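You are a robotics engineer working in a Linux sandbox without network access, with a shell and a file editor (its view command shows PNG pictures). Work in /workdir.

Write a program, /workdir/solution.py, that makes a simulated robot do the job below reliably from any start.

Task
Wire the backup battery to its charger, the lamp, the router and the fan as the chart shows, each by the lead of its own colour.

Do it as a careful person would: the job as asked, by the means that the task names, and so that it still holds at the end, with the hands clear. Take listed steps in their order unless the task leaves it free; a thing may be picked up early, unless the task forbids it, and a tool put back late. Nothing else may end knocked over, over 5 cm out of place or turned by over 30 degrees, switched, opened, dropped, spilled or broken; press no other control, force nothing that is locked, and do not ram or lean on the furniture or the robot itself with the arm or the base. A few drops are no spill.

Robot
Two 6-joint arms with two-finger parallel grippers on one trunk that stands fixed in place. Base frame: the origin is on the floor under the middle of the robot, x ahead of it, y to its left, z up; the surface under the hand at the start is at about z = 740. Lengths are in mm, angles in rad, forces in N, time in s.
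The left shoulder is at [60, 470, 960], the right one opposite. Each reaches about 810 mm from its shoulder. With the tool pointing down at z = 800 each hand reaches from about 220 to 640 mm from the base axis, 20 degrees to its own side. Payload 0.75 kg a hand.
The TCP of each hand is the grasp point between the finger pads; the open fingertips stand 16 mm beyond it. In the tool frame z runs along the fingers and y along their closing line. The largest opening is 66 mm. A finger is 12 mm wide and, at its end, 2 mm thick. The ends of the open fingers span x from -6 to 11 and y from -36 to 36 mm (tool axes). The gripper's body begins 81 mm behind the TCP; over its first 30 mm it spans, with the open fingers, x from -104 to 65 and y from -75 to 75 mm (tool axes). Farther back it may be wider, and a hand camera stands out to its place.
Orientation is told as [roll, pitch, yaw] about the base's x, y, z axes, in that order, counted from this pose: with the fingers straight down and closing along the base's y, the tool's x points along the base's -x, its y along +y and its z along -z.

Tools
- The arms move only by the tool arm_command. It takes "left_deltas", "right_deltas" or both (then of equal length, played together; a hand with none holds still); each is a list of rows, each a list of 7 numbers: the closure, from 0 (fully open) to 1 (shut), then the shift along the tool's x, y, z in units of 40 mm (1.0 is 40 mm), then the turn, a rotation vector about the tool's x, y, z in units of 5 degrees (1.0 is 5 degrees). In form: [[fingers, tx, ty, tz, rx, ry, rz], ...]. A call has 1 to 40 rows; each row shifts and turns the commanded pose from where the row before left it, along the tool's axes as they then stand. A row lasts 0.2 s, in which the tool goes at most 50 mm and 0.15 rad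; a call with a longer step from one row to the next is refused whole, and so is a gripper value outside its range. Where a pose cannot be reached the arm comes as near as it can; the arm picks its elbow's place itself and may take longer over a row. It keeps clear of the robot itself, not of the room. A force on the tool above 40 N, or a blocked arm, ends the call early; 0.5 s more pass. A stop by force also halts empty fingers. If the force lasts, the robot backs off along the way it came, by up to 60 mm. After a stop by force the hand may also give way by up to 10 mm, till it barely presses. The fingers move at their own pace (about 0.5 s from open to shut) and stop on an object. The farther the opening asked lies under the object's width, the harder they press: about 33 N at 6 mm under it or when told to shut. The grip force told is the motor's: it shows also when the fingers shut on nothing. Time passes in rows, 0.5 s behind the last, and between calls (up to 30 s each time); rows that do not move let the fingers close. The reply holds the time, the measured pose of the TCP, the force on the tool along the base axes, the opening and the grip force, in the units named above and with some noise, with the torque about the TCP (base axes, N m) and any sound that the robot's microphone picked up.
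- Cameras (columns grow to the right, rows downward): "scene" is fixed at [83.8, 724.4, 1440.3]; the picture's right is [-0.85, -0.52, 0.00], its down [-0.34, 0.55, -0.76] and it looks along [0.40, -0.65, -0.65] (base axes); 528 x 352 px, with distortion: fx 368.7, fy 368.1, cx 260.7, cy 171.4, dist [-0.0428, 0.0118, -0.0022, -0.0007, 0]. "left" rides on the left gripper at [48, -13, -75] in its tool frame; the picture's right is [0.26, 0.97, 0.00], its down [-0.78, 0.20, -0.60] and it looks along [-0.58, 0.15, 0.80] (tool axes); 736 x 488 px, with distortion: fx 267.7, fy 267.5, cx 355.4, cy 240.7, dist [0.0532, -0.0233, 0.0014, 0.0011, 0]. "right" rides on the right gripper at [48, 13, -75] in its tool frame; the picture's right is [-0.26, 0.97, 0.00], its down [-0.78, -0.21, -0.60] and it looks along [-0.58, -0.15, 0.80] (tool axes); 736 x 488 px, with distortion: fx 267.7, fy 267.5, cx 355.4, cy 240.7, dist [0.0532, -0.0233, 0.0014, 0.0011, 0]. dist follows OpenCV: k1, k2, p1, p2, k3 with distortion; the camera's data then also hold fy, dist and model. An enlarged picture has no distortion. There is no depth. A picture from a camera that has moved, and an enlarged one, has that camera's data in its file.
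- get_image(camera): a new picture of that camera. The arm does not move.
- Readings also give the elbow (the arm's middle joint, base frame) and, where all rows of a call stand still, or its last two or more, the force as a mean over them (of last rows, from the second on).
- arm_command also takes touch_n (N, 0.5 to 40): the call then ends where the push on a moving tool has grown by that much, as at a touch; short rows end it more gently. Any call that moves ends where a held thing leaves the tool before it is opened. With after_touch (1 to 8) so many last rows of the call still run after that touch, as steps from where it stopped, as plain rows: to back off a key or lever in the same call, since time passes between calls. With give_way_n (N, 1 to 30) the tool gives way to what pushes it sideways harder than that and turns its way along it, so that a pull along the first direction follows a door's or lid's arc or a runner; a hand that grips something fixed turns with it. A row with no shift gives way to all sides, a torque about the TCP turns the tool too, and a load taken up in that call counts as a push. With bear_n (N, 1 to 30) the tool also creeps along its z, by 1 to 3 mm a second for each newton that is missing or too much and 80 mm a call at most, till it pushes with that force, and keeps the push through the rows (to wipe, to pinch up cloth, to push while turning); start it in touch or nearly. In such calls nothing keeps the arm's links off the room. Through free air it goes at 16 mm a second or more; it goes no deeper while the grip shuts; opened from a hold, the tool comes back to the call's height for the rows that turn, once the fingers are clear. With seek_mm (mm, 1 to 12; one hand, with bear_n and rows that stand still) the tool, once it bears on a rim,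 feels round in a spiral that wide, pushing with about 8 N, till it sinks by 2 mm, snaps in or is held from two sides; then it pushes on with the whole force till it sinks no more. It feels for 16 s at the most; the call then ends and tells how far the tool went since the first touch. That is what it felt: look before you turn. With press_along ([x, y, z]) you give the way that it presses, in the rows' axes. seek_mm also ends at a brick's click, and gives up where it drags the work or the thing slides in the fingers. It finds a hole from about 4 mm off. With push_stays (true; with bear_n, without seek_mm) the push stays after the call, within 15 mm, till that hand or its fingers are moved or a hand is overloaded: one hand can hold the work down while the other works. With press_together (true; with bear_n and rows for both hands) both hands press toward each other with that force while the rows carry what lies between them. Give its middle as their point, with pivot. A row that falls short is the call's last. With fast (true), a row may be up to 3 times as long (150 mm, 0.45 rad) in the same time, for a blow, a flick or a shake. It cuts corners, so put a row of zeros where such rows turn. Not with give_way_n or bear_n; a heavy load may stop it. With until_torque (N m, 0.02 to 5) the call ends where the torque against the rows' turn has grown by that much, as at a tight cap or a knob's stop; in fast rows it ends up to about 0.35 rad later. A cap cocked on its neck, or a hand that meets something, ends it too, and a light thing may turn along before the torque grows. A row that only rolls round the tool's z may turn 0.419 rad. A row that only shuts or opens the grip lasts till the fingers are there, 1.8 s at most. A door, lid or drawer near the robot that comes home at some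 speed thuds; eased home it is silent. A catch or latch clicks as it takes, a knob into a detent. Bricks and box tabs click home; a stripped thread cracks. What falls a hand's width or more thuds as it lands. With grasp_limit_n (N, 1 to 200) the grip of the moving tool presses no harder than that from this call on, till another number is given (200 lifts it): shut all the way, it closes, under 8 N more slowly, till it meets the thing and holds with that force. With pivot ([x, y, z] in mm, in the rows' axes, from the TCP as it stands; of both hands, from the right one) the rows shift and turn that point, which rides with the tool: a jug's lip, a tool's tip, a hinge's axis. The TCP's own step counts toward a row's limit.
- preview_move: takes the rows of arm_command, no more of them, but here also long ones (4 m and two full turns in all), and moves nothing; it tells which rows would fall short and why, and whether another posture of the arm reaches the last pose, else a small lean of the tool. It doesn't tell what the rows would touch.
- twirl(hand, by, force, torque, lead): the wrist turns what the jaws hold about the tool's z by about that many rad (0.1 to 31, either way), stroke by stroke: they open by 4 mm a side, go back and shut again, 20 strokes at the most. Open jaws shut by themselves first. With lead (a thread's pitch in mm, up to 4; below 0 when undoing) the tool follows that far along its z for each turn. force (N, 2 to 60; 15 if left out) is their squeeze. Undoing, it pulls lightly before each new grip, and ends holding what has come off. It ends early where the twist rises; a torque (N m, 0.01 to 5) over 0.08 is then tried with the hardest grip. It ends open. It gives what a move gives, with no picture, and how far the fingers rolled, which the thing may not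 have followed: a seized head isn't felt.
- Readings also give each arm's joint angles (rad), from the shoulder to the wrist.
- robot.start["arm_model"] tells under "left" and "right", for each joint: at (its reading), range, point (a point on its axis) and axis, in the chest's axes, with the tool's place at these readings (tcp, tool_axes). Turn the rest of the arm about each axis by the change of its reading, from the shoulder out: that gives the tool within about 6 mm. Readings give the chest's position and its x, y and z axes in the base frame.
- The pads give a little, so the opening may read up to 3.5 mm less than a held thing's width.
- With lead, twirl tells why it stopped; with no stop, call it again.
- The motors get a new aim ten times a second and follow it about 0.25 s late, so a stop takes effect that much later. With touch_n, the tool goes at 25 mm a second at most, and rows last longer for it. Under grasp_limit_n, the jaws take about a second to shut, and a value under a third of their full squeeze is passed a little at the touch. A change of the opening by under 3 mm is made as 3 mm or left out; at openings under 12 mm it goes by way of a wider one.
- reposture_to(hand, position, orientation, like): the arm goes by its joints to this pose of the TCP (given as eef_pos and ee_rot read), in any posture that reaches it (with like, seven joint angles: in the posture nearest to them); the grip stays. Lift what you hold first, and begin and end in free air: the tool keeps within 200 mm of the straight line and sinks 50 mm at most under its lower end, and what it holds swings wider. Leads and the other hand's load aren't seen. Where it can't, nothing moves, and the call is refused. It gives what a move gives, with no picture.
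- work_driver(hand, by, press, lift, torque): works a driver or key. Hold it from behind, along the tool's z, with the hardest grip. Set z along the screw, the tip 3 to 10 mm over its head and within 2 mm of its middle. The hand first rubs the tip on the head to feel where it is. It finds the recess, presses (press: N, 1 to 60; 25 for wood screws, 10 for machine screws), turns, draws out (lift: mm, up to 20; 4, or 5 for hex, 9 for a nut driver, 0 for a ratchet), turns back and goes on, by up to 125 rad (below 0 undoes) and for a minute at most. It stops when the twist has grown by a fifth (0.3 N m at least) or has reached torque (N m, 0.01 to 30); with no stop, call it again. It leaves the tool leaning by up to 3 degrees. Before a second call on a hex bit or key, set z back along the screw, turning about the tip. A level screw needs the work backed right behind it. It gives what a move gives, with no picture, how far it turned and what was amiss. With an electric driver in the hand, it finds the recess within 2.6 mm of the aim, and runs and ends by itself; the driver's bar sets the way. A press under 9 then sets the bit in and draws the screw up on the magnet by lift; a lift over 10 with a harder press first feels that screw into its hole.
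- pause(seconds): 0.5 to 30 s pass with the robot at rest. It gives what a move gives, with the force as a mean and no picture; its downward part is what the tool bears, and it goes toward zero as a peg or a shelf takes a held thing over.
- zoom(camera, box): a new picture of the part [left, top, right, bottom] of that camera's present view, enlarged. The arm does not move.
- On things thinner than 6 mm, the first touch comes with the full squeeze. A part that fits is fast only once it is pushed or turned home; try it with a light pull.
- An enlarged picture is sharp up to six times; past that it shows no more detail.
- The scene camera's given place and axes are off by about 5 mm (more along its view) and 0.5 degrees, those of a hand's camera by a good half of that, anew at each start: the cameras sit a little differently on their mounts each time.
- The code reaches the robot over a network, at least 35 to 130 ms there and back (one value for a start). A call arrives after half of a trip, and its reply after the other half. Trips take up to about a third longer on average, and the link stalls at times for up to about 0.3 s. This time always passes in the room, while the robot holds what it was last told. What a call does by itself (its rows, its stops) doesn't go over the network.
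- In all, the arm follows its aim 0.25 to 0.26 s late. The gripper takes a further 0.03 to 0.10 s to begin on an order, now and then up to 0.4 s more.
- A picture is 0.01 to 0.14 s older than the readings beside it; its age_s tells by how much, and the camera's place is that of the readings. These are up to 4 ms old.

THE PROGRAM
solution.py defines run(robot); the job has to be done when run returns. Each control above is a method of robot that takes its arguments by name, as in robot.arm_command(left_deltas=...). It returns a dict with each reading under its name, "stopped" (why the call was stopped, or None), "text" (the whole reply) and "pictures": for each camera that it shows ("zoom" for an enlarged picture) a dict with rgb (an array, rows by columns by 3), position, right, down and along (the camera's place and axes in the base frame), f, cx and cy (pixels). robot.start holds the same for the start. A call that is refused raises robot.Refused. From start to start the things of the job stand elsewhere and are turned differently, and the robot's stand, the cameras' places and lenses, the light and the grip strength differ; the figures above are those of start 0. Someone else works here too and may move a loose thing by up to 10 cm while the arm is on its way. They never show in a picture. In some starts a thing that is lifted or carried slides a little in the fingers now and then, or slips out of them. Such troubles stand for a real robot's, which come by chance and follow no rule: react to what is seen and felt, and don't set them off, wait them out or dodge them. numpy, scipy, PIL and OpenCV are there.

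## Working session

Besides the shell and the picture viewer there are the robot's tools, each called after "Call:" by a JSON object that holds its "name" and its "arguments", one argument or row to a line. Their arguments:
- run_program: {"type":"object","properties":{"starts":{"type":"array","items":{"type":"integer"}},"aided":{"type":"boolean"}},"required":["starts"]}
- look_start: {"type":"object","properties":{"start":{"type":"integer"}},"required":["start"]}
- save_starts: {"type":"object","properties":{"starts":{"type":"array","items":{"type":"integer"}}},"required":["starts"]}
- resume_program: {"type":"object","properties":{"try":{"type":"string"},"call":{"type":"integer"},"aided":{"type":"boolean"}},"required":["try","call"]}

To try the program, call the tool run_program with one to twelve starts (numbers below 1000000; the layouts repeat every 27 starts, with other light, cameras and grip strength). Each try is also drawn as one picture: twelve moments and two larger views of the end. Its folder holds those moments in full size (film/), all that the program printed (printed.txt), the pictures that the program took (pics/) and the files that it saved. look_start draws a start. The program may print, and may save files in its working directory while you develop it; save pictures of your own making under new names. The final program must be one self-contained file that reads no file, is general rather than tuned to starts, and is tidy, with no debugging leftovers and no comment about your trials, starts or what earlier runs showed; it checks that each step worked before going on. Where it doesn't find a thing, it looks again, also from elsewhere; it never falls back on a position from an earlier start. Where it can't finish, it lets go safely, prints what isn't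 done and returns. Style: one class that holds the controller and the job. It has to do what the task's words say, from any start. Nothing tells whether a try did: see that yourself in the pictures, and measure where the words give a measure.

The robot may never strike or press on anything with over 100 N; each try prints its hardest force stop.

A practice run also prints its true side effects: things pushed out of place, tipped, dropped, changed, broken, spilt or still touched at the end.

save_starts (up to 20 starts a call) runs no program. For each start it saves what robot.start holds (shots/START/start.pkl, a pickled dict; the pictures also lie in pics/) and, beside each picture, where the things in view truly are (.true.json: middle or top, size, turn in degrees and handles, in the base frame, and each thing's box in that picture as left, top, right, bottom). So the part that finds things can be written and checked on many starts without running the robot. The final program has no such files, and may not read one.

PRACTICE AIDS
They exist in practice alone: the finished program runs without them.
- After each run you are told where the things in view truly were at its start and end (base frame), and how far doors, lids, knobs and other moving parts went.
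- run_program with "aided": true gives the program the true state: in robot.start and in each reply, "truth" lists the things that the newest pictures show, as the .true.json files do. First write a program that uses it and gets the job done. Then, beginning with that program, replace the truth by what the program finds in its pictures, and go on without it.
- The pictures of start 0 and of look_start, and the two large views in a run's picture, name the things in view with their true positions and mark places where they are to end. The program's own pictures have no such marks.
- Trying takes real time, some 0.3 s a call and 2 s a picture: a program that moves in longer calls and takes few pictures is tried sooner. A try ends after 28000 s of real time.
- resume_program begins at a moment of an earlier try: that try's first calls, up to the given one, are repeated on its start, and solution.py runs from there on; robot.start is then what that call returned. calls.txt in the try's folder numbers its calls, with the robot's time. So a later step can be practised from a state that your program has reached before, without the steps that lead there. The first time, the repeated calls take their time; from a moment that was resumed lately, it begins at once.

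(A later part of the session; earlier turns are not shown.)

```bash
cd /workdir && sed -n 1,520p solution.py
```

```text
"""Wires the backup battery to its charger, the lamp, the router and the fan.

The hands' cameras find the socket rings and, from them, the board and the arms' own errors.
Each plug is then taken from the table, measured in the fingers, steered onto its socket by
sight and pushed till it snaps home. A plug that lies awkwardly is first drawn into the open by
its cord. At the end every socket is checked by sight.

Lengths are in mm, angles in rad, forces in N.
"""
from contextlib import contextmanager, suppress
from itertools import product
from types import SimpleNamespace as NS

import cv2
import numpy as np
from scipy.ndimage import gaussian_filter1d
from scipy.optimize import least_squares
from scipy.spatial.transform import Rotation

UP = np.array([0.0, 0.0, 1.0])
FINGERS_DOWN = np.diag([-1.0, 1.0, -1.0])
JOINTS = [0, 1, 3, 4, 5, 6]
SIDE = {"left": 1, "right": -1}
TABLE = 740.0
LEVER = 200.0  # a turn counts as the shift that it makes at this distance
# How far each joint's aim has to lead it to turn it backward and forward.
FRICTION_LAG = np.array([[-4, -40, -14, -6, -6, -6], [4, -3, 5, 6, 6, 6]]) / 1000
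STIFFNESS = np.array([160, 240, 320, 57, 90, 40]) * 1000.0  # N mm a rad
# How far the joints' readings and a camera's mount (turn, shift) are usually off.
OFFSET_SPREAD = np.radians([1.5, 1.0, 1.0, 4.0, 3.0, 2.0])
MOUNT_SPREAD = np.array([0.01, 0.01, 0.01, 3.0, 3.0, 3.0])
# The left hand's views of the board, mirrored for the right: distance, y, height, yaw, lean, roll.
SURVEY = [(165, 250, 140, 0, 0.8, 0), (145, 110, 120, 0, 0.85, 0), (145, 110, 70, 0, 0.5, 0),
          (125, 200, 70, 0, 0.5, -0.25), (125, 290, 70, 0.15, 0.5, 0), (125, 380, 70, 0, 0.45, -0.4),
          (145, 330, 160, -0.3, 0.9, 0), (165, 250, 160, 0, 0.15, 0)]

# The sockets from left to right: name, place along the board, colour of the face, the chart's lead for it.
SOCKETS = [("charger", 348.0, "red", "red"), ("lamp", 209.5, "yellow", "yellow"),
           ("battery CHARGE", 78.0, "black", "red"), ("battery LAMP", 26.0, "black", "yellow"),
           ("battery ROUTER", -26.0, "black", "white"), ("battery FAN", -78.0, "black", "blue"),
           ("router", -211.5, "white", "white"), ("fan", -349.0, "blue", "blue")]
LEADS = ("red", "yellow", "white", "blue")
CROSSES = {"red": "yellow", "white": "blue"}  # the later lead whose way to the battery each of these crosses
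ALONG = np.array([s[1] for s in SOCKETS])
SOCKET_HEIGHT, RING, HOLE = 42.0, 9.1, 3.25
# Corners of what stands on the board, from the middle of the sockets' row: the devices, the board,
# the lamp's shade and stem, the router's aerials, the fan's cage, and the chart behind them.
OBSTACLES = np.array([[(0, -400, -42), (120, 400, 45)], [(-5, -420, -45), (130, 420, -28)],
                      [(-10, 173, 130), (62, 246, 178)], [(20, 200, 0), (70, 220, 170)],
                      [(58, -260, 0), (75, -163, 150)], [(25, -411, 45), (95, -287, 170)],
                      [(150, -400, -42), (400, 400, 260)]], float)
STAND = np.array([(-500, -900, 0), (176, 900, 845)], float)  # where the robot keeps its hands out, in the base frame
# A plug in a socket and the start of its cord, each with all that is below it, from the socket's mouth.
PLUGGED, HANGING = np.array([[(-40, -6, -45), (0, 6, 6)], [(-75, -3, -45), (-40, 3, 3)]], float)
# Corners of the hand's parts in the tool frame: a shut finger's tip, shank and bulge; rail, housing and camera.
FINGER_PARTS = [[(-6, 0, 4), (11, 3, 16)], [(-10, 0, -20), (16, 12, -10)], [(-22, 0, -81), (28, 26, -35)]]
PALM_PARTS = [[(-45, -75, -111), (30, 75, -81)], [(-104, -24, -160), (40, 24, -92)], [(35, -35, -95), (68, 35, -60)]]

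# A plug: a pin, a round body, and a boot that tapers to the cord.
PIN, BODY, BOOT = 10.0, 30.0, 10.0
BODY_R, BOOT_R, BOOT_END_R, CORD_R, BEVEL = 6.43, 4.46, 2.97, 2.25, 0.75
# Points of its outline: part (body, boot, front rim, rear rim, boot's end), side, place on the part.
OUTLINE = np.array([(part, side, t) for side in (1, -1) for part, places in enumerate(
    [(0.04, 0.96, 20), (0.1, 0.92, 8), (0.05, 0.9, 10), (0.15, 1.1, 8), (0.15, 0.8, 4)]) for t in np.linspace(*places)])
# The mix of red, green and blue that sets each lead off best.
TINT = {"red": (1.0, -1.0, 0.0), "yellow": (0.7, 0.3, -1.0), "blue": (-0.3, -0.7, 1.0), "white": (1.0, 0.0, 0.0)}

GRIP_PLACE = 17.0  # from the body's front to the middle of the finger pads
BOOT_GRIP = (39.5, 13.0)  # the same with the pads against the body's rear, and how far the fingertips reach under it
HOME_GAP = (2.1, 3.5)  # the gap that a picture shows between a socket and a plug that is home: usually, and at most
PLUG_WIDTH = (10.0, 13.5)  # what the opening may read with a plug's body in the fingers
BODY_PUSH, BOOT_PUSH = (12.0, 32.0), (16.0, 44.0)  # the hardest push before the pin is in the hole, and after
WIDEST, OPEN, NARROW, SHUT = 66.0, 30.0, 24.0, 0.0  # openings: OPEN on the way to a plug, NARROW to a cord
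HAUL_COST = 30.0  # a plug that costs more than this to take is first drawn into the open
LIFT, STANDOFF = 60.0, 65.0  # how high a plug is carried, and how far from the socket its body arrives


# Geometry

def unit(v):
    return v / np.maximum(np.linalg.norm(v, axis=-1, keepdims=True), 1e-9)


def turn(vector):
    """Rotation matrix of a rotation vector."""
    return cv2.Rodrigues(np.asarray(vector, float))[0]


def turn_of(matrix):
    """Rotation vectors of rotation matrices."""
    return Rotation.from_matrix(matrix.reshape(-1, 3, 3)).as_rotvec().reshape(matrix.shape[:-1])


def heading(yaw, rise=0.0):
    return np.array([np.cos(yaw) * np.cos(rise), np.sin(yaw) * np.cos(rise), np.sin(rise)])


def yaw_of(v):
    return np.arctan2(v[1], v[0])


def attitude(yaw, lean, roll=0.0):
    """Tool axes with the fingertips leaning ahead along yaw, rolled about that direction."""
    return turn([0, 0, yaw]) @ turn([roll, 0, 0]) @ turn([0, -lean, 0]) @ FINGERS_DOWN


def sockets_of(colour):
    return [number for number, socket in enumerate(SOCKETS) if socket[3] == colour]


def middle_of(plug):
    return plug.front - plug.axis * BODY / 2


def distance_to(box, points):
    return np.linalg.norm(points - np.clip(points, *box), axis=-1)


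def filling(boxes):
    """Points that fill some boxes."""
    return np.concatenate([list(product(*[np.linspace(a, b, int((b - a) / 16) + 2) for a, b in zip(*box)]))
                           for box in boxes])


def spokes(normal, count):
    """Unit vectors round a normal."""
    first = unit(np.cross(UP, normal))
    a = np.arange(count)[:, None] * 2 * np.pi / count
    return np.cos(a) * first + np.sin(a) * np.cross(normal, first)


# Pictures

def project(view, points):
    """Pixels of points in space."""
    local = (points - view.p) @ view.R
    return local[..., :2] / np.maximum(local[..., 2:], 1e-3) * view.f + view.c


def sight(view, pixel):
    """The ray through a pixel."""
    return unit(view.R @ np.append((pixel - view.c) / view.f, 1.0))


def in_picture(view, pixels, margin=3):
    return ((pixels > margin) & (pixels < np.array(view.rgb.shape[1::-1]) - 1 - margin)).all(-1)


def sample(image, pixels):
    """An image's values at places between its pixels."""
    grid = pixels.reshape(-1, pixels.shape[-2], 2).astype(np.float32)
    found = cv2.remap(image, grid, None, cv2.INTER_LINEAR, borderMode=cv2.BORDER_REPLICATE)
    return found.reshape(pixels.shape[:-1] + image.shape[2:])


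def slopes(image, pixels, normals, reach):
    """Offsets along the normals, and the picture's slope at each."""
    count = int(max(reach, 1.5) * 3) + 9
    offsets = np.arange(-count, count + 1) / 3
    line = pixels[:, None] + normals[:, None] * offsets[:, None]
    across = normals[:, None, ::-1] * [1, -1]
    profile = sum(sample(image, line + k * across) for k in (-1, 0, 1)) / 3
    return offsets[8:-8], gaussian_filter1d(profile, 3, axis=1, order=1)[:, 8:-8] * 3


def peaks(offsets, slope):
    """Place and height of each row's highest peak."""
    k = slope[:, 1:-1].argmax(1) + 1
    a, b, c = (slope[np.arange(len(k)), k + j] for j in (-1, 0, 1))
    return offsets[k] + np.clip((a - c) / np.minimum(2 * (a - 2 * b + c), -1e-6), -1, 1) / 3, b


def robust_step(jacobian, offsets, weights, scale, firmness, drift):
    """Outlier-proof step of an outline's pose towards measured edges, held by a prior."""
    step = np.zeros(jacobian.shape[1])
    for _ in range(5):
        w = weights / (1 + ((offsets - jacobian @ step) / scale) ** 2)
        step = np.linalg.solve(jacobian.T @ (jacobian * w[:, None]) + firmness,
                               jacobian.T @ (w * offsets) - firmness @ drift)
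    return step, offsets - jacobian @ step


def colour_masks(rgb):
    """Where the picture shows the colour of each lead, and of the table."""
    hue, sat, val = cv2.split(cv2.cvtColor(cv2.GaussianBlur(rgb, (0, 0), 0.7) / 255, cv2.COLOR_RGB2HSV))
    table = (hue > 155) & (hue < 207) & (sat > 0.2) & (val > 0.12)
    level = np.median(val[table]) if table.sum() > 50 else 0.45
    return {"red": ((hue < 14) | (hue > 340)) & (sat > 0.4) & (val > 0.15),
            "yellow": (hue > 40) & (hue < 68) & (sat > 0.42) & (val > 0.25),
            "blue": (hue > 211) & (hue < 245) & (sat > 0.45) & (val > 0.18),
            "white": (sat < 0.2) & (val > 1.0 * level), "table": table}


def other_leads(masks, colour):
    """Where there is a lead of another colour."""
    return cv2.dilate(np.any([masks[other] for other in TINT if other != colour], axis=0).astype(np.uint8), None)


def face_colour(rgb):
    """Names the colour of the face round a socket."""
    r, g, b = rgb
    if r > 1.7 * g and r > 50:
        return "red"
    if min(r, g) > 1.5 * b and r > 70:
        return "yellow"
    if b > 1.7 * r and b > 1.4 * g and b > 60:
        return "blue"
    return "white" if min(rgb) > 90 else "black"


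def fit_ring(view, centre, normal, play=0.15, reaches=(2, 1.5, 1, 0.6, 0.4, 0.4), depth=50.0):
    """Fits a socket's ring and hole. play and depth tell how far normal and distance are trusted."""
    count = 72
    start = np.r_[centre, yaw_of(normal), np.arcsin(normal[2])]
    radii = np.repeat([RING, HOLE], count)[:, None]
    ray = unit(centre - view.p)
    firmness = np.diag([4e-4, 4e-4, 4e-4, (0.5 / play) ** 2, (0.5 / play) ** 2])
    firmness[:3, :3] += np.outer(ray, ray) * (0.5 / depth) ** 2

    def outline(x, wider=0.0):
        return project(view, x[:3] + np.tile(spokes(heading(*x[3:]), count), (2, 1)) * (radii + wider))

    x = start.copy()
    for reach in reaches:
        pixels = outline(x)
        outward = outline(x, 1.0) - pixels
        scale = np.linalg.norm(outward, axis=1).mean()
        tangent = np.concatenate([np.roll(u, 1, 0) - np.roll(u, -1, 0) for u in np.split(pixels, 2)])
        normals = unit(tangent[:, ::-1] * [1, -1])
        normals *= np.sign((normals * outward).sum(1))[:, None]
        free = in_picture(view, pixels)
        if free[:count].sum() < 6 or scale > 40:
            return None
        inner, outer = (sample(view.rgb, outline(x, d))[:count][free[:count]] for d in (-2.2, 2.2))
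        step_up = outer - inner
        strong = np.linalg.norm(step_up, axis=1) >= np.median(np.linalg.norm(step_up, axis=1))
        offsets, slope = slopes(view.rgb, pixels, normals, reach * scale)
        found, height = peaks(offsets, np.r_[slope[:count] @ unit(np.median(step_up[strong], axis=0)),
                                             slope[count:].sum(2) / 3 ** 0.5])
        seen = free & (height > 2)
        jacobian = np.array([((outline(x + e * 1e-4) - pixels) * normals).sum(1) / 1e-4 for e in np.eye(5)]).T
        step, rest = robust_step(jacobian, found, seen * np.repeat([1, 0.3], count),
                                 max(0.4, reach * scale / 4), firmness, x - start)
        x += step
    good = seen & (np.abs(rest) < max(0.6, 0.12 * scale))
    return NS(centre=x[:3], normal=heading(*x[3:]), rim=good[:count].mean(), hole=good[count:].mean(),
              size=scale * RING, face=face_colour(np.median(outer, axis=0)))


def find_rings(view):
    """All socket rings that the picture shows whole: dark spots in an even, lighter collar."""
    grey = cv2.GaussianBlur(view.rgb.min(2), (0, 0), 0.7)
    circle = spokes(heading(0), 16)
    spots = []
    for level in range(24, 170, 12):
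        _, labels, stats, centres = cv2.connectedComponentsWithStats((grey < level).astype(np.uint8))
        area, box = stats[:, 4], stats[:, 2:4]
        for i in np.flatnonzero((area >= 10) & (area < 9000) & (area > 0.45 * box.prod(1))
                                & (box.max(1) < 3 * box.min(1))):
            x, y, w, h, _ = stats[i]
            spread = np.cov(np.argwhere(labels[y:y + h, x:x + w] == i)[:, ::-1].T) + np.eye(2) / 12
            shape = 2 * np.linalg.cholesky(spread)
            if abs(area[i] / (np.pi * np.linalg.det(shape)) - 1) < 0.08:
                tones = sample(grey, centres[i] + np.multiply.outer([0.4, 1.7, 2.1], circle[:, 1:] @ shape.T))
                spots.append((np.percentile(tones[1:], 10) - tones[0].mean() - 2 * tones[1:].std(), centres[i], shape))
    rings, tried = [], []
    for score, pixel, shape in sorted(spots, key=lambda s: -s[0]):
        ray = sight(view, pixel)
        if score < 12 or ray[0] < 0.35 or ray[2] > 0.1 or any(np.linalg.norm(pixel - t) < 4 for t in tried):
            continue
        tried.append(pixel)
        model = project(view, view.p + ray * 200 + circle * HOLE)
        distance = 200 * np.sqrt(np.sqrt(np.linalg.det(2 * np.cov(model.T, bias=True))) / np.linalg.det(shape))
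        fits = [fit_ring(view, view.p + ray * distance * k, heading(0)) for k in (1, 0.8, 1.2)]
        ring = max(filter(None, fits), key=lambda r: r.rim, default=None)
        if ring and ring.rim > 0.75 and ring.size > 6 and abs(ring.centre[2] - TABLE - SOCKET_HEIGHT) < 80:
            rings.append(ring)
    return rings


def name_rings(rings):
    """Pairs of socket number and ring, by the faces' colours and the rings' spacing."""
    readings = set()
    for anchor in rings:
        for k in range(len(SOCKETS)):
            places = [ALONG[k] + np.sign(r.centre[1] - anchor.centre[1]) * np.linalg.norm(r.centre - anchor.centre)
                      for r in rings]
            nearest = [int(np.abs(place - ALONG).argmin()) for place in places]
            readings.add(tuple((j, i) for i, j in enumerate(nearest)
                               if abs(places[i] - ALONG[j]) < 14 and SOCKETS[j][2] == rings[i].face))
    best = [r for r in readings if len(r) == max(map(len, readings))]
    return [(j, rings[i]) for j, i in best[0]] if len(best) == 1 else []


def plug_outline(view, front, axis):
    """Points of the silhouettes of plugs with these front faces and axes: pixels and outward normals."""
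    front, axis = front[..., None, :], axis[..., None, :]
    ahead = ((view.p - front) * axis).sum(-1, keepdims=True)
    toward = view.p - front - ahead * axis
    away = np.linalg.norm(toward, axis=-1, keepdims=True) + 1e-6
    toward = toward / away
    part, side, t = (OUTLINE[:, i:i + 1] for i in range(3))
    taper = (BOOT_R - BOOT_END_R) / BOOT
    on_body = np.arccos(np.clip(BODY_R / away, -1, 1))
    on_boot = np.arccos(np.clip((BOOT_R + taper * (ahead + BODY)) / away, -1, 1))
    parts = [part == i for i in range(5)]
    place = np.select(parts, [-t * (BODY - BEVEL), -BODY - t * BOOT, 0, 0.3 * BEVEL - BODY, -BODY - BOOT])
    radius = np.select(parts, [BODY_R, BOOT_R - taper * t * BOOT, BODY_R, BODY_R - 0.3 * BEVEL, BOOT_END_R])
    angle = side * np.select(parts, [on_body, on_boot, np.where(ahead < 0, t * on_body, np.pi - t * (np.pi - on_body)),
                                     on_body - t * np.sign(ahead + BODY), on_boot - t * np.sign(ahead + BODY + BOOT)])
    radial = np.cos(angle) * toward + np.sin(angle) * np.cross(axis, toward)
    points = front + place * axis + radius * radial
    tangent = np.where(part >= 2, np.cross(axis, radial), axis + parts[1] * taper * radial)
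    pixels = project(view, points)
    normals = unit(project(view, points + 0.01 * tangent) - pixels)[..., ::-1] * [1, -1]
    core = project(view, front - axis * np.where(parts[1] | parts[4], BODY + BOOT / 2, BODY / 2))
    return pixels, normals * np.sign(((pixels - core) * normals).sum(-1, keepdims=True))


def plug_hulls(view, front, axis):
    """Convex outlines in the picture of a plug's body, its boot and the start of its cord."""
    rim = spokes(axis, 24)
    rings = [((0, BODY_R), (BODY - BEVEL, BODY_R)), ((BODY, BOOT_R), (BODY + BOOT, BOOT_END_R)),
             ((BODY + BOOT, CORD_R), (BODY + BOOT + 15, CORD_R + 0.5))]
    return [cv2.convexHull(np.concatenate([project(view, front - s * axis + r * rim) for s, r in ends])
                           .astype(np.float32)) for ends in rings]


def best_guesses(view, colour, fronts, axes, use, band):
    """Candidate poses in the order of how well their outlines part the plug's colour from what is round it."""
    tint = cv2.GaussianBlur(view.rgb @ np.float32(TINT[colour]), (0, 0), max(0.7, band / 3))
    pixels, normals = plug_outline(view, fronts, axes)
    pixels, normals = pixels[:, use], normals[:, use]
    contrast = sample(tint, pixels - band * normals) - sample(tint, pixels + band * normals)
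    return [(fronts[i], axes[i]) for i in np.argsort(-np.tanh(contrast / 40).mean(1))]


def fit_plug(view, colour, front, axis, firmness, reaches, use=True, cover=None):
    """Fits a plug's outline. firmness holds place, yaw and rise to their starting values.

    A plug in the open comes with cover, a mask of what may lie on it; without, it is in the fingers' shade.
    """
    shaded = cover is None
    tones, tint = (np.log(view.rgb + 12) * 200, unit(np.array(TINT[colour]))) if shaded else (view.rgb, TINT[colour])
    start = np.r_[front, yaw_of(axis), np.arcsin(axis[2])]
    x = start.copy()
    for reach in reaches:
        scale = view.f / np.linalg.norm(x[:3] - view.p)
        if not 0.3 < scale < 40:
            return None
        trials = x + np.r_[np.zeros((1, 5)), np.eye(5) * 1e-4]
        outlines, normals = plug_outline(view, trials[:, :3], heading(*trials[:, 3:].T).T)
        pixels, normals = outlines[0], normals[0]
        hulls = plug_hulls(view, x[:3], heading(*x[3:]))
        bare = np.array([all(cv2.pointPolygonTest(hull, tuple(u), False) < 0 for hull in hulls)
                         for u in pixels + 0.6 * scale * normals])
        bare &= in_picture(view, pixels) & use & (shaded or sample(cover, pixels) == 0)
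        offsets, slope = slopes(tones, pixels, normals, reach * scale)
        found, height = peaks(offsets, np.maximum(-slope @ tint, 0.4 * shaded * np.linalg.norm(slope, axis=2)))
        seen = bare & (height > 2.5)
        jacobian = ((outlines[1:] - pixels) * normals).sum(2).T / 1e-4
        step, rest = robust_step(jacobian, found, seen, max(0.5, reach * scale / 4), firmness, x - start)
        x += step
    good = seen & (np.abs(rest) < max(0.8, 0.2 * scale))
    boot = OUTLINE[:, 0] == 1
    return NS(colour=colour, front=x[:3], axis=heading(*x[3:]), boot=good[boot].sum() / max(3, bare[boot].sum()),
              match=good.sum() / max(0.8 * np.sum(use), 40, bare.sum()))


def lying_plug(view, colour, middle, yaw, cover):
    """The plug that lies near a place on the table, pointing along yaw or against it."""
    scale = view.f / np.linalg.norm(middle - view.p)
    firmness = np.diag([0.02, 0.02, 0.6, 1.0, 30.0]) ** 2
    rng = np.random.default_rng(0)
    fits = []
    for way in (yaw, yaw + np.pi):
        axes = heading(way + rng.normal(0, 0.2, 400), np.zeros(400)).T
        fronts = middle + axes * (BODY / 2 + rng.normal(0, 3, (400, 1))) + rng.normal(0, 1.5, (400, 3)) * [1, 1, 0]
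        front, axis = best_guesses(view, colour, fronts, axes, OUTLINE[:, 0] < 3, 1.5 * scale)[0]
        fits.append(fit_plug(view, colour, front, axis, firmness, (2.5, 2, 1.5, 1, 0.7, 0.5), cover=cover))
    return max(filter(None, fits), key=lambda p: p.match + 0.3 * p.boot, default=None)


def held_plug(view, colour, front, near_side):
    """The plug between the fingers, in axes along its expected direction."""
    part, side, t = OUTLINE.T
    # The nearer finger hides one flank and the other finger shades most of the other.
    use = np.where(side == near_side, (part != 0) & ((part != 2) | (t < 0.55)), (part != 0) | (t < 0.4) | (t > 0.85))
    firmness = np.diag([0.1, 0.2, 0.1, 60, 2]) ** 2
    rng = np.random.default_rng(0)
    guesses = [(front, heading(0))]
    for spread in (1, 4):
        axes = heading(np.zeros(1500), rng.normal(0, 0.06 * spread, 1500)).T
        fronts = front + (axes - heading(0)) * GRIP_PLACE + rng.normal(0, (1.5 * spread, 1.2, 2), (1500, 3))
        guesses += best_guesses(view, colour, fronts, axes, use, view.f / 120)[:4]
    fits = [fit_plug(view, colour, *guess, firmness, (1.2, 1, 0.8, 0.6, 0.4, 0.4), use) for guess in guesses]
    return max(filter(None, fits), key=lambda plug: plug.match - np.linalg.norm(plug.front - front) / 100, default=None)


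def share_covered(view, plug):
    """How much of the front of a held plug lies under another lead."""
    rims = project(view, plug.front + spokes(plug.axis, 24) * BODY_R - np.outer([0, 6] * 12, plug.axis))
    front = cv2.fillConvexPoly(np.zeros(view.rgb.shape[:2], np.uint8), cv2.convexHull(np.int32(rims)), 1)
    masks = colour_masks(view.rgb)
    return max(np.sum(masks[other] * front) for other in LEADS if other != plug.colour) / max(1, front.sum())


def top_view(view, low, high, height):
    """The picture as seen from above, one pixel a mm, on a level plane; rows run along x."""
    x, y = np.meshgrid(np.arange(low[0], high[0]), np.arange(low[1], high[1]), indexing="ij")
    pixels = project(view, np.stack([x, y, np.full(x.shape, height)], -1))
    return sample(view.rgb, pixels) * in_picture(view, pixels)[..., None].astype(np.float32)


def find_plugs(view, colour, low, high):
    """The plugs of one colour that lie on the table within a rectangle."""
    level = TABLE + BODY_R
    masks = colour_masks(top_view(view, low, high, level))
    solid = cv2.morphologyEx(masks[colour].astype(np.uint8), cv2.MORPH_CLOSE, np.ones((2, 2), np.uint8))
    spread = cv2.dilate(solid, None, iterations=2) | cv2.morphologyEx(solid, cv2.MORPH_CLOSE, None, iterations=6)
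    solid |= spread & cv2.dilate(other_leads(masks, colour), None, iterations=2)
    cover = other_leads(colour_masks(view.rgb), colour)
    width = cv2.distanceTransform(solid, cv2.DIST_L2, 5)
    table = cv2.findNonZero(cv2.erode(masks["table"].astype(np.uint8), np.ones((9, 9), np.uint8)))
    if table is None:
        return []
    on_table = cv2.fillConvexPoly(np.zeros_like(solid), cv2.convexHull(table), 1)
    count, labels = cv2.connectedComponents((width > 4.3).astype(np.uint8))
    plugs = []
    for i in range(1, count):
        cells = np.argwhere(labels == i)
        if not 12 < len(cells) < 900 or on_table[tuple(cells.T)].mean() < 0.2:
            continue
        long_way = np.linalg.eigh(np.cov(cells.T))[1][:, 1]
        plug = lying_plug(view, colour, np.append(cells.mean(0) + low, level), yaw_of(long_way), cover)
        if plug and plug.match > 0.55 and abs(plug.front[2] - level) < 25:
            plugs.append(NS(**vars(plug), crossings=crossings(view, plug, cover)))
    return plugs


def crossings(view, plug, cover):
    """The places along a plug, counted from its grip, at which another lead lies in the fingers' way."""
    places = np.arange(-120, 17)
    grid = plug.front + places[:, None, None] * plug.axis + np.arange(-16, 17)[:, None] * np.cross(UP, plug.axis)
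    seen = sample(cv2.erode(cover, None), project(view, grid + UP * BODY_R))
    seen[places > -8, 11:22] = 0  # its own pin
    return places[seen.sum(1) >= 3] + GRIP_PLACE


def landing(crossed):
    """How far ahead of a plug's grip the fingers can come down between other leads; None if nowhere."""
    return next((offset for offset in (0, 5, -5, 10, 15, 20) if np.sum(np.abs(crossed - offset + 3) < 15) < 3), None)


def table_map(views, plug, level, mouth, inward):
    """Points along a plug's cord, and a function that tells how much free table there is round a place."""
    low = np.round(plug.front[:2]) - [330, 230]
    seen = [colour_masks(top_view(view, low, low + 460, level)) for view in views]
    masks = {name: np.any([each[name] for each in seen], axis=0) for name in seen[0]}
    before_board = (np.dstack(np.indices(masks["table"].shape)) + low - mouth[:2]) @ inward[:2] < -5
    own, others = masks[plug.colour] & before_board, other_leads(masks, plug.colour) > 0
    # The way from the plug to each cell: short along its cord, longer under other leads.
    toll = np.select([own, others], [1.1, 1.6], 12).astype(np.float32)
    length = np.full(own.shape, 999, np.float32)
    length[330, 230] = 0
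    for _ in range(310):
        length = np.minimum(length, cv2.erode(length, None) + toll)
    unknown = cv2.morphologyEx(np.uint8(~masks["table"] & ~own), cv2.MORPH_OPEN, np.ones((9, 9), np.uint8))
    room = cv2.distanceTransform(np.uint8(~(others | (unknown > 0) | own & (length > 330))), cv2.DIST_L2, 5)
    cells, lengths, depths = np.argwhere(own), length[own], cv2.GaussianBlur(np.float32(own), (0, 0), 2)[own]
    cord = []
    for place in range(55, 300, 10) if own.any() else ():
        best = np.argmax(depths * (np.abs(lengths - place) < 4))
        near = (np.linalg.norm(cells - cells[best], axis=1) < 12) & (np.abs(lengths - place) < 20)
        if near.sum() > 50:
            way = -np.cov(cells[near].T, lengths[near])[2, :2]
            cord.append(NS(point=np.append(cells[best] + low, level), yaw=yaw_of(way), length=place))
    return cord, lambda points: sample(room, (points[..., None, :2] - low)[..., ::-1])[..., 0]


def seated_plug(view, colour, mouth, inward, shaded=False):
    """The plug that sticks in a socket, if there is one, with the socket's mouth and the gap between them."""
    ring = fit_ring(view, mouth, inward, 0.01, (3, 2, 1.5, 1, 0.6, 0.4, 0.4), 0.5)
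    if ring and ring.rim > 0.4 and np.linalg.norm(ring.centre - mouth) < 4:
        mouth = ring.centre
    use, cover = OUTLINE[:, 0] != 2, None if shaded else np.zeros(view.rgb.shape[:2], np.uint8)

    def best_fit(guesses, firmness, reaches):
        firmness = np.diag(firmness) ** 2
        firmness[:3, :3] -= 0.99 * firmness[0, 0] * np.outer(inward, inward)
        fits = [fit_plug(view, colour, *guess, firmness, reaches, use, cover) for guess in guesses]
        plug = max((plug for plug in fits if plug and plug.match > 0.55), key=lambda plug: plug.match, default=None)
        return plug and NS(**vars(plug), mouth=mouth, gap=(mouth - plug.front) @ plug.axis)

    straight = best_fit([(mouth - inward * gap, inward) for gap in (0, 4, 8)], [1.0, 1, 5, 15, 60],
                        (3, 2, 1.5, 1, 0.7, 0.5))
    if straight and straight.gap < HOME_GAP[1] and straight.match > 0.85:
        return straight
    # A plug that is only part way in hangs askew from its pin.
    rng = np.random.default_rng(0)
    axes = heading(yaw_of(inward) + rng.normal(0, 0.15, 1500), rng.uniform(0, 0.6, 1500)).T
    fronts = mouth - axes * rng.uniform(0, PIN, (1500, 1))
    guesses = best_guesses(view, colour, fronts, axes, use, view.f / 120)[:8]
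    askew = best_fit(guesses, [3.0, 3, 5, 10, 10], (1.5, 1, 0.7, 0.5, 0.5))
    return max(filter(None, (straight, askew)), key=lambda plug: plug.match + 0.03 * (plug is askew), default=None)


# Arms and grips

def make_arm(start, hand):
    """An arm's geometry, and what is known of its state and its errors."""
    model, chest = start["arm_model"][hand], np.array(start["chest position"])
    arm = NS(hand=hand, side=SIDE[hand], at=np.array(model["at"])[JOINTS], range=np.array(model["range"])[JOINTS],
             point=np.array(model["point"])[JOINTS] + chest, axis=unit(np.array(model["axis"])[JOINTS]),
             tcp=model["tcp"] + chest, tool=turn(turn_of(np.transpose(model["tool_axes"]))),
             offsets=np.zeros(6), mount=np.zeros(6), midline=0.0, lag=FRICTION_LAG.copy(), jaws=WIDEST)
    arm.q = read_joints(arm, start)
    arm.aim = at_rest(arm)
    tool, picture = forward(arm, arm.q), start["pictures"][hand]
    arm.eye = tool.R.T @ (picture["position"] - tool.p)
```

```bash
cd /workdir && sed -n 520,960p solution.py
```

```text
    arm.eye = tool.R.T @ (picture["position"] - tool.p)
    arm.eye_axes = turn(turn_of(tool.R.T @ np.transpose([picture[k] for k in ("right", "down", "along")])))
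    arm.lens = NS(f=picture["f"], c=np.array([picture["cx"], picture["cy"]]), size=picture["rgb"].shape[1::-1])
    return arm


def at_rest(arm):
    """The aim with which the joints stay where they are and push nowhere."""
    return arm.q + arm.lag.mean(0)


def forward(arm, q):
    """Place, axes and Jacobian of the tool, for one set of joint angles or many."""
    axes, shift = np.tile(np.eye(3), q.shape[:-1] + (1, 1)), 0.0
    points, ways = [], []
    for i in range(6):
        angle, cross = (q[..., i] - arm.at[i])[..., None, None], np.cross(np.eye(3), arm.axis[i])
        points.append(axes @ arm.point[i] + shift)
        ways.append(axes @ arm.axis[i])
        axes = axes @ (np.eye(3) + np.sin(angle) * cross + (1 - np.cos(angle)) * (cross @ cross))
        shift = points[-1] - axes @ arm.point[i]
    p = axes @ arm.tcp + shift
    jacobian = np.concatenate([np.cross(ways, p - points), np.multiply(ways, LEVER)], -1)
    return NS(p=p, R=axes @ arm.tool, J=np.moveaxis(jacobian, 0, -1))


def pose_error(tool, p, R):
    """The shift and the turn from the tool to a pose."""
    return np.concatenate([p - tool.p, LEVER * turn_of(R @ tool.R.swapaxes(-1, -2))], -1)


def damped(jacobian, error, damping):
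    """The joints' step that takes out an error, by damped least squares."""
    back = jacobian.swapaxes(-1, -2)
    return np.linalg.solve(back @ jacobian + damping ** 2 * np.eye(back.shape[-2]), back @ error[..., None])[..., 0]


def inverse(arm, p, R, q):
    """Joint angles near q that put the tool at a pose (one or many), and how far they miss it."""
    for _ in range(40):
        tool = forward(arm, q)
        error = pose_error(tool, p, R)
        step = damped(tool.J, error, 6.0)
        q = q + step / np.maximum(1, np.abs(step).max(-1, keepdims=True) / 0.3)
        if np.abs(step).max() < 1e-5:
            break
    return q, np.linalg.norm(error, axis=-1)


def read_joints(arm, reply):
    """The joint readings, refined by the finer reading of the tool's pose."""
    q = np.array(reply[arm.hand + "_joint angles"])[JOINTS]
    axes = Rotation.from_euler("xyz", reply[arm.hand + "_ee_rot"]).as_matrix() @ FINGERS_DOWN
    tool = forward(arm, q)
    return q + damped(tool.J, pose_error(tool, np.array(reply[arm.hand + "_eef_pos"]), axes), 120.0)


def placed(arm, q, places):
    """The joint angles that bring the TCP to these places while the wrist keeps its own."""
    q = q.copy()
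    for _ in range(5):
        tool = forward(arm, q)
        q[..., :3] += damped(tool.J[..., :3, :3], places - tool.p, 20.0)
    return q


def joint_path(arm, start, goal, stride, bulge=(0, 0, 0)):
    """Joint angles that take the TCP along a line, or an arch, while the wrist's joints turn evenly."""
    first, last = forward(arm, np.array([start, goal])).p
    length = np.linalg.norm(last - first) + 2 * np.linalg.norm(bulge)
    count = int(max(length, 200 * np.abs(goal - start).max()) / stride) + 1
    share = np.arange(1, count + 1)[:, None] / count
    places = first + share * (last - first) + (1 - (2 * share - 1) ** 4) * bulge
    return placed(arm, start + share * (goal - start), places)


def eased(start, goal):
    """Aims that slow down towards the goal, so that no joint is carried past it."""
    shares = (0.45, 0.75, 0.92, 1) if np.abs(goal - start)[:3].max() > 0.012 else (0.65, 1)
    return [start + share * (goal - start) for share in shares]


def postures(arm, p, R):
    """For many poses: the true joint angles with the wrist bent either way, and how awkward they are."""
    seed = np.tile([0.0, 0.4, 1.7, 0.0, 0.9, 0.0], (len(p), 1))
    seed[:, 0] = arm.axis[0, 2] * yaw_of((p - arm.point[1]).T)
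    q, miss = inverse(arm, p, R, seed)
    q = (np.array([q, q * [1, 1, 1, 1, -1, 1] + [0, 0, 0, np.pi, 0, np.pi]]) + np.pi) % (2 * np.pi) - np.pi
    q, miss = inverse(arm, p, R, np.where(q[:1, :, 4:5] > 0, q, q[::-1]))
    read = q - arm.offsets
    room = np.minimum(read - arm.range[:, 0], arm.range[:, 1] - read).min(-1)
    bend = np.minimum(np.sign(q[..., 4]) * read[..., 4], np.abs(q[..., 4]))
    return q, (unease(room, 0.12, 0.5) + unease(bend, 0.16, 0.4) + unease(np.minimum(q, read)[..., 2], 0.35, 0.9)
               + np.where(miss < 0.5, 0, np.inf))


def unease(value, least, ample):
    """A cost that is nothing where a value is ample, and endless under the least that will do."""
    return np.where(value < least, np.inf, 4 * (np.maximum(ample - value, 0) / (ample - least)) ** 2)


def usual_hold(lean, behind=GRIP_PLACE, depth=BODY_R):
    """Front and axis in the tool frame of a level plug that was taken with this lean."""
    axis = np.array([-np.cos(lean), 0.0, np.sin(lean)])
    pads = np.array([2.5, 0.0, 16 - (depth - 8.5 * np.sin(lean)) / np.cos(lean)])
    return NS(front=pads + behind * axis, axis=axis)


def plug_axes(axis):
    """Axes of a held plug in the tool frame: ahead, left, up."""
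    up = unit(np.cross(axis, [0.0, 1.0, 0.0]))
    return np.column_stack([axis, np.cross(up, axis), up])


def carrying(hold, front, yaw, roll=0.0):
    """The tool's pose that puts a held plug's front at a place, level and pointing along yaw."""
    R = turn(UP * yaw) @ turn([roll, 0, 0]) @ plug_axes(hold.axis).T
    return front - R @ hold.front, R


def taking(plug, lean, skew):
    """The tool's pose for taking a plug, which the fingers turn by skew as they shut."""
    return carrying(usual_hold(lean, 0), plug.front - plug.axis * GRIP_PLACE, yaw_of(plug.axis) + skew)


class Wiring:
    """Controls both arms and does the job. A step that does not work raises RuntimeError."""

    def __init__(self, robot):
        self.robot = robot
        self.troubles = (RuntimeError, robot.Refused)
        self.reply = robot.start
        self.arms = [make_arm(robot.start, hand) for hand in SIDE]
        self.sightings = []
        self.board = None  # the middle of the sockets' row, and its yaw
        self.shifts = np.zeros((len(SOCKETS), 3))  # how far each socket is off that row
        self.filled = set()  # the sockets that hold a plug
        self.home = set()  # those whose plug is all the way in
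        self.tried = []  # the plans carried out so far
        self.hauled = []  # the places at which cords were taken
        self.setbacks = 0
        self.snapped = False  # whether a plug has been heard to go home since the last push began

    # Moving

    def note(self, reply):
        self.reply = reply
        self.snapped |= "heard: snap" in reply["text"]
        for arm in self.arms:
            arm.q = read_joints(arm, reply)

    @staticmethod
    def tool(arm):
        """Where the tool truly is."""
        return forward(arm, arm.q + arm.offsets)

    def send(self, arm, aims, rest=1, **options):
        """Plays joint aims as rows, with some still rows behind them. Tells whether they all ran."""
        poses = forward(arm, np.vstack([arm.aim, *aims]))
        closure, rows = 1 - arm.jaws / WIDEST, []
        for p, R, next_p, next_R in zip(poses.p, poses.R, poses.p[1:], poses.R[1:]):
            spin = turn_of(R.T @ next_R)
            count = int(max(np.linalg.norm(next_p - p) / 45, np.linalg.norm(spin) / 0.14)) + 1
            rows += [np.r_[closure, (next_p - p) @ R @ turn(spin * i / count) / count / 40,
                           np.degrees(spin) / count / 5].tolist() for i in range(count)]
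        rows += [[closure] + [0.0] * 6] * rest
        for first in range(0, len(rows), 40):
            self.note(self.robot.arm_command(**{arm.hand + "_deltas": rows[first:first + 40]}, **options))
            if self.reply["stopped"]:
                for each in self.arms:
                    each.aim = at_rest(each)
                return False
            if "out of reach" in self.reply["text"]:
                break
        followed = "out of reach" not in self.reply["text"] and np.abs(aims[-1] - arm.q).max() < 0.3
        arm.aim = aims[-1] if followed else at_rest(arm)
        return followed

    def follow(self, arm, path, free=True):
        """Runs through true joint angles, leading each joint by its friction, which is learnt in free air."""
        before, last, slack, way = arm.q, arm.q, arm.aim - arm.q, np.zeros(6)
        aims = []
        for q in path - arm.offsets:
            way = np.where(np.abs(q - last) > 1e-5, np.sign(q - last), way)
            slack = np.select([way < 0, way > 0], arm.lag, slack)
            aims += [q + slack] if aims else eased(arm.aim, q + slack)
            last = q
        if aims and not self.send(arm, aims):
            raise RuntimeError(self.reply["stopped"] or "the arm did not follow")
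        if free:
            trust = np.where(np.abs(last - before) < 0.05, 0.5, 0.25)
            arm.lag += trust * np.where([way < 0, way > 0], 1, 0.6) * np.clip(arm.aim - arm.q - slack, -0.02, 0.02)

    def shift(self, arm, p, R, stride=10.0, free=True):
        """A short straight move."""
        start = arm.q + arm.offsets
        self.follow(arm, joint_path(arm, start, inverse(arm, p, R, start)[0], stride), free)

    def settle(self, arm, p, R):
        """A short straight move, repeated till the tool is there."""
        for _ in range(4):
            self.shift(arm, p, R, 4)
            if np.linalg.norm(self.tool(arm).p - p) < 2:
                break

    def grip(self, arm, jaws):
        arm.jaws = jaws
        self.send(arm, [arm.aim], rest=3)

    def clearance(self, p, R, jaws):
        """For many poses: the hand's distance from the stand, the table, the board's things and their plugs.

        The fingertips may come four times as near as the rest, and down to the table. A cord gives way a little.
        """
        tip, finger = (filling(parts) + [0, jaws / 2, 0] for parts in (FINGER_PARTS[:1], FINGER_PARTS[1:]))
        hand = np.vstack([tip, tip * [1, -1, 1], finger, finger * [1, -1, 1], filling(PALM_PARTS)])
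        tips = np.arange(len(hand)) < 2 * len(tip)
        points = p[:, None] + hand @ R.swapaxes(1, 2)
        room = np.minimum(distance_to(STAND, points), points[..., 2] - TABLE - BODY_R)[:, ~tips].min(1)
        if self.board is not None:
            points = (points - self.board[:3]) @ turn(UP * self.board[3])
            boxes = [(box, 0) for box in OBSTACLES]
            boxes += [(box + [0, ALONG[k], 0], give) for k in self.filled for box, give in ((PLUGGED, 0), (HANGING, 3))]
            for box, give in boxes:
                room = np.minimum(room, (distance_to(box, points) * np.where(tips, 4, 1)).min(1) + give)
        return room

    def route(self, arm, goal):
        """A path to true joint angles, round what stands in the way."""
        start = arm.q + arm.offsets
        routes = []
        for back, up in ((0, 0), (40, 0), (0, 40), (80, 20), (40, 80), (120, 120)):
            path = joint_path(arm, start, goal, 25.0, (-back, 0, up))
            tools = forward(arm, np.vstack([start, path]))
            room = self.clearance(tools.p, tools.R, max(arm.jaws, 2 * BODY_R))
            routes.append((min(room.min(), 20) + np.minimum(room, 20).mean() - (back + up) / 50, path))
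        return max(routes, key=lambda route: route[0])[1]

    def travel(self, arm, goal):
        """A long move. Rows may stick where the wrist is straight, so that stretch goes by the joints."""
        side = np.sign(goal[4] - arm.offsets[4])
        for _ in range(5):
            path = self.route(arm, goal)
            if arm.q[4] * side > 0:
                return self.follow(arm, path)
            bend = (path[:, 4] - arm.offsets[4]) * side
            self.follow(arm, path[bend < -0.2])
            beyond = path[min((bend < 0.2).sum(), len(path) - 1)] - arm.offsets
            pose = forward(arm, beyond)
            try:
                self.note(self.robot.reposture_to(
                    hand=arm.hand, position=pose.p.tolist(), like=np.insert(beyond, 2, 0).tolist(),
                    orientation=Rotation.from_matrix(pose.R @ FINGERS_DOWN).as_euler("xyz").tolist()))
                arm.aim = at_rest(arm) if self.reply["stopped"] else inverse(arm, pose.p, pose.R, arm.q)[0]
            except self.robot.Refused:
                self.cross_by_rows(arm, side)
        raise RuntimeError("the wrist cannot be turned over")

    def cross_by_rows(self, arm, side):
        """Bends the wrist over to its other side, with the TCP kept in place."""
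        start = arm.q + arm.offsets
        goal = placed(arm, np.where(np.arange(6) == 4, 0.22 * side + arm.offsets, start), self.tool(arm).p + UP * 15)
        self.send(arm, joint_path(arm, start, goal, 25.0) + (arm.aim - start))

    def go(self, arm, p, R):
        """Travels to a pose in the handiest posture. Tells whether there is one."""
        q, cost = postures(arm, np.array([p], float), R[None])
        cost = cost[:, 0] + np.abs(q[:, 0] - arm.q).sum(1)
        if cost.min() < np.inf:
            self.travel(arm, q[cost.argmin(), 0])
        return cost.min() < np.inf

    # Seeing

    @staticmethod
    def eye(arm, q, offsets, mount):
        """Place and axes of a hand's camera."""
        tool = forward(arm, q + offsets)
        return NS(p=tool.p + tool.R @ (arm.eye + mount[3:]), R=tool.R @ turn(mount[:3]) @ arm.eye_axes)

    def look(self, arm, at=None, times=1.0):
        """A picture from a hand's camera without distortion: whole, or enlarged round a point."""
        if at is None:
            picture = self.robot.get_image(camera=arm.hand)["pictures"][arm.hand]
        else:
            half = np.array(arm.lens.size) / times / 2
            middle = project(NS(**vars(self.eye(arm, arm.q, arm.offsets, arm.mount)), **vars(arm.lens)), at)
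            middle = np.clip(middle, half, arm.lens.size - half)
            box = [round(v) for v in (*(middle - half), *(middle + half))]
            picture = self.robot.zoom(camera=arm.hand, box=box)["pictures"]["zoom"]
        rgb, f, cx, cy = (picture[k] for k in ("rgb", "f", "cx", "cy"))
        if "dist" in picture:
            lenses = [np.array([[f, 0, cx], [0, fy, cy], [0, 0, 1.0]]) for fy in (picture["fy"], f)]
            maps = cv2.initUndistortRectifyMap(lenses[0], np.array(picture["dist"], float), None, lenses[1],
                                               rgb.shape[1::-1], cv2.CV_32FC1)
            rgb = cv2.remap(rgb, *maps, cv2.INTER_CUBIC)
        return NS(rgb=rgb.astype(np.float32), f=f, c=np.array([cx, cy]),
                  **vars(self.eye(arm, arm.q, arm.offsets, arm.mount)))

    def socket(self, number):
        """Mouth of a socket, and the way into it."""
        return (self.board[:3] + turn(UP * self.board[3]) @ (self.shifts[number] + [0, ALONG[number], 0]),
                heading(self.board[3]))

    def lying_height(self):
        """The height of the axis of a plug that lies on the table."""
        return self.board[2] - SOCKET_HEIGHT + BODY_R

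    def record(self, arm, view, number, ring):
        """Keeps a ring as the camera saw it."""
        self.sightings.append(NS(arm=arm, q=arm.q, number=number, size=ring.size,
                                 centre=(ring.centre - view.p) @ view.R, normal=ring.normal @ view.R))
        if self.board is None:
            self.board = np.append(ring.centre - [0, ALONG[number], 0], 0.0)

    def calibrate(self):
        """Fits the board's place, the joints' offsets and the cameras' mounts to all rings seen."""
        groups = [NS(index=i, **{k: np.array([vars(s)[k] for s in self.sightings if s.arm is arm])
                                 for k in ("q", "number", "size", "centre", "normal")})
                  for i, arm in enumerate(self.arms)]
        spread = np.r_[np.tile(np.r_[OFFSET_SPREAD, MOUNT_SPREAD], 2), np.tile([2.0, 2.0, 0.3], len(SOCKETS))]

        def unpack(x):
            return x[:4], x[4:28].reshape(2, 2, 6), x[28:].reshape(-1, 3)

        def misfit(x):
            board, errors, shifts = unpack(x)
            mouths = board[:3] + (shifts + np.outer(ALONG, [0, 1, 0])) @ turn(UP * board[3]).T
            parts = [x[4:] / spread, [(board[2] - TABLE - SOCKET_HEIGHT) / 1.0]]
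            for g in groups:
                if len(g.q):
                    eye = self.eye(self.arms[g.index], g.q, *errors[g.index])
                    rays, normals = (np.einsum("nij,nj->ni", eye.R, v) for v in (g.centre, g.normal))
                    distance, size = np.linalg.norm(rays, axis=1, keepdims=True), g.size[:, None]
                    miss = eye.p + rays - mouths[g.number]
                    deep = (miss * rays / distance).sum(1, keepdims=True)
                    parts += [(miss - deep * rays / distance) / (0.3 + distance / 600),
                              deep / (0.5 + 0.2 * distance / size),
                              np.cross(normals, heading(board[3])) / (0.005 + 0.4 / size)]
            return np.concatenate([np.ravel(part) for part in parts])

        x = np.r_[self.board, np.ravel([(arm.offsets, arm.mount) for arm in self.arms]), self.shifts.ravel()]
        fit = least_squares(misfit, x, loss="soft_l1", x_scale="jac", max_nfev=25, ftol=1e-4)
        self.board, errors, self.shifts = unpack(fit.x)
        for arm, error in zip(self.arms, errors):
            arm.offsets, arm.mount = error

    def park(self, arm):
        self.go(arm, [350, 330 * arm.side, 1000], attitude(0, 0.25))

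    def survey(self, arm, aside):
        """Looks at the sockets from many postures."""
        for back, y, z, yaw, lean, roll in SURVEY:
            spot = [(520 if self.board is None else self.board[0]) - back, y * arm.side + aside, TABLE + z]
            if self.board is not None:
                spot[0] -= (spot[1] - self.board[1]) * np.tan(self.board[3])
            if not self.go(arm, spot, attitude(yaw * arm.side, lean, roll * arm.side)):
                continue
            view = self.look(arm)
            for number, ring in name_rings(find_rings(view)):
                self.record(arm, view, number, ring)
            if self.sightings:
                self.calibrate()

    def loose_plugs(self, view, colour, low, high):
        """The plugs that lie in front of the board, without those in its sockets."""
        seated = [unit(mouth - inward * BODY / 2 - view.p) for mouth, inward in map(self.socket, self.filled)]
        return [plug for plug in find_plugs(view, colour, low, high)
                if (middle_of(plug) - self.board[:3]) @ heading(self.board[3]) < -5
                and all(np.linalg.norm(np.cross(middle_of(plug) - view.p, ray)) > 12 for ray in seated)]

    def search(self, colour, numbers):
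        """Looks over the table, beginning near some sockets, till it has seen a loose plug for each of them."""
        y, found = np.mean([self.socket(k)[0][1] for k in numbers]), []
        for side_y, (x, lean) in sorted(product((350, 140, -140, -350), ((400, 0.1), (310, -0.1), (440, 0.25))),
                                        key=lambda spot: abs(spot[0] - y)):
            arm = self.use(self.arms[side_y < 0])
            if self.go(arm, self.elsewhere() + [x, side_y, TABLE + 200], attitude(0, lean)):
                for plug in self.loose_plugs(self.look(arm), colour, (160, side_y - 280), (660, side_y + 280)):
                    if plug.match > 0.7 and all(np.linalg.norm(middle_of(plug) - middle_of(p)) > 12 for p in found):
                        found.append(plug)
            if len(found) >= len(numbers):
                break
        return sorted(found, key=lambda plug: -plug.match)[:len(numbers)]

    def elsewhere(self):
        """A shift of the viewpoint that changes with each setback."""
        return np.array([0, (0, 45, -45)[self.setbacks % 3], 0])

    def use(self, arm):
        """Gets the other arm out of this one's way."""
        for other in self.arms:
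            if other is not arm and np.linalg.norm(self.tool(other).p - [350, 330 * other.side, 1000]) > 50:
                self.park(other)
        return arm

    # Planning

    def rate(self, arm, poses, jaws=2 * BODY_R):
        """Joint angles and cost of each of some poses, for either bend of the wrist."""
        p, R = map(np.array, zip(*poses))
        q, cost = postures(arm, p, R)
        return q, cost + unease(self.clearance(p, R, jaws), 2, 16)

    def rate_descent(self, arm, poses, jaws):
        """Joint angles over each of some poses, and the cost of coming down from there."""
        q, cost = self.rate(arm, [(p + UP * up, R) for up in (LIFT, 0) for p, R in poses], jaws)
        high, low = np.split(q, 2, 1)
        return high, sum(np.split(cost, 2, 1)) / 2 + unease(-np.abs(high - low).max(2), -1.2, -0.4)

    def plan_entry(self, arm, hold, number, start, jaws=2 * BODY_R):
        """The best roll about the plug for pushing it into a socket, coming from the joint angles start."""
        mouth, inward = self.socket(number)
        rolls = np.linspace(-0.8, 0.8, 17)
        q, cost = self.rate(arm, [carrying(hold, front, self.board[3], roll) for front in
                                  (mouth - inward * STANDOFF + UP * 22, mouth + inward * 2) for roll in rolls], jaws)
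        (far, near), cost = np.split(q, 2, 1), sum(np.split(cost, 2, 1)) / 2 + (rolls / 0.6) ** 2
        twist = np.abs((far - start)[..., 3] + (far - start)[..., 5])
        cost += 0.1 * np.abs(far - start).sum(2) + unease(-twist, -7, -2)
        cost += unease(-np.abs(far - near).max(2), -1, -0.3)
        best = np.unravel_index(cost.argmin(), cost.shape)
        return NS(arm=arm, hold=hold, cost=cost[best], q=far[best], roll=rolls[best[1]])

    def plan_pick(self, arm, plug, number):
        """The ways in which an arm can take a plug, each with its cost up to the socket."""
        to_board = np.sign(self.board[3] - yaw_of(plug.axis))
        grips = np.array(list(product(np.linspace(-0.35, 0.65, 11), to_board * np.array([0, 0.25, 0.5]))))
        high, cost = self.rate_descent(arm, [taking(plug, *grip) for grip in grips], OPEN)
        cost = cost + ((grips[:, 0] - 0.5) / 0.25) ** 2 + 10 * np.abs(grips[:, 1])
        for bend, i in np.argwhere(cost < cost.min() + 6):
            entry = self.plan_entry(arm, usual_hold(grips[i, 0]), number, high[bend, i])
            yield NS(arm=arm, plug=plug, number=number, lean=grips[i, 0], skew=grips[i, 1], q=high[bend, i],
                     cost=cost[bend, i] + min(entry.cost, 15))

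    def hindrance(self, plug, number):
        """The cost of other leads that lie across a plug, or that its cord would hook on the way to a socket."""
        offset = landing(plug.crossings)
        if offset is None:
            return 2 * HAUL_COST
        # The short white lead cannot be pushed aside once both its ends are in.
        pinned = offset > 10 and self.filled.issuperset(sockets_of("white"))
```

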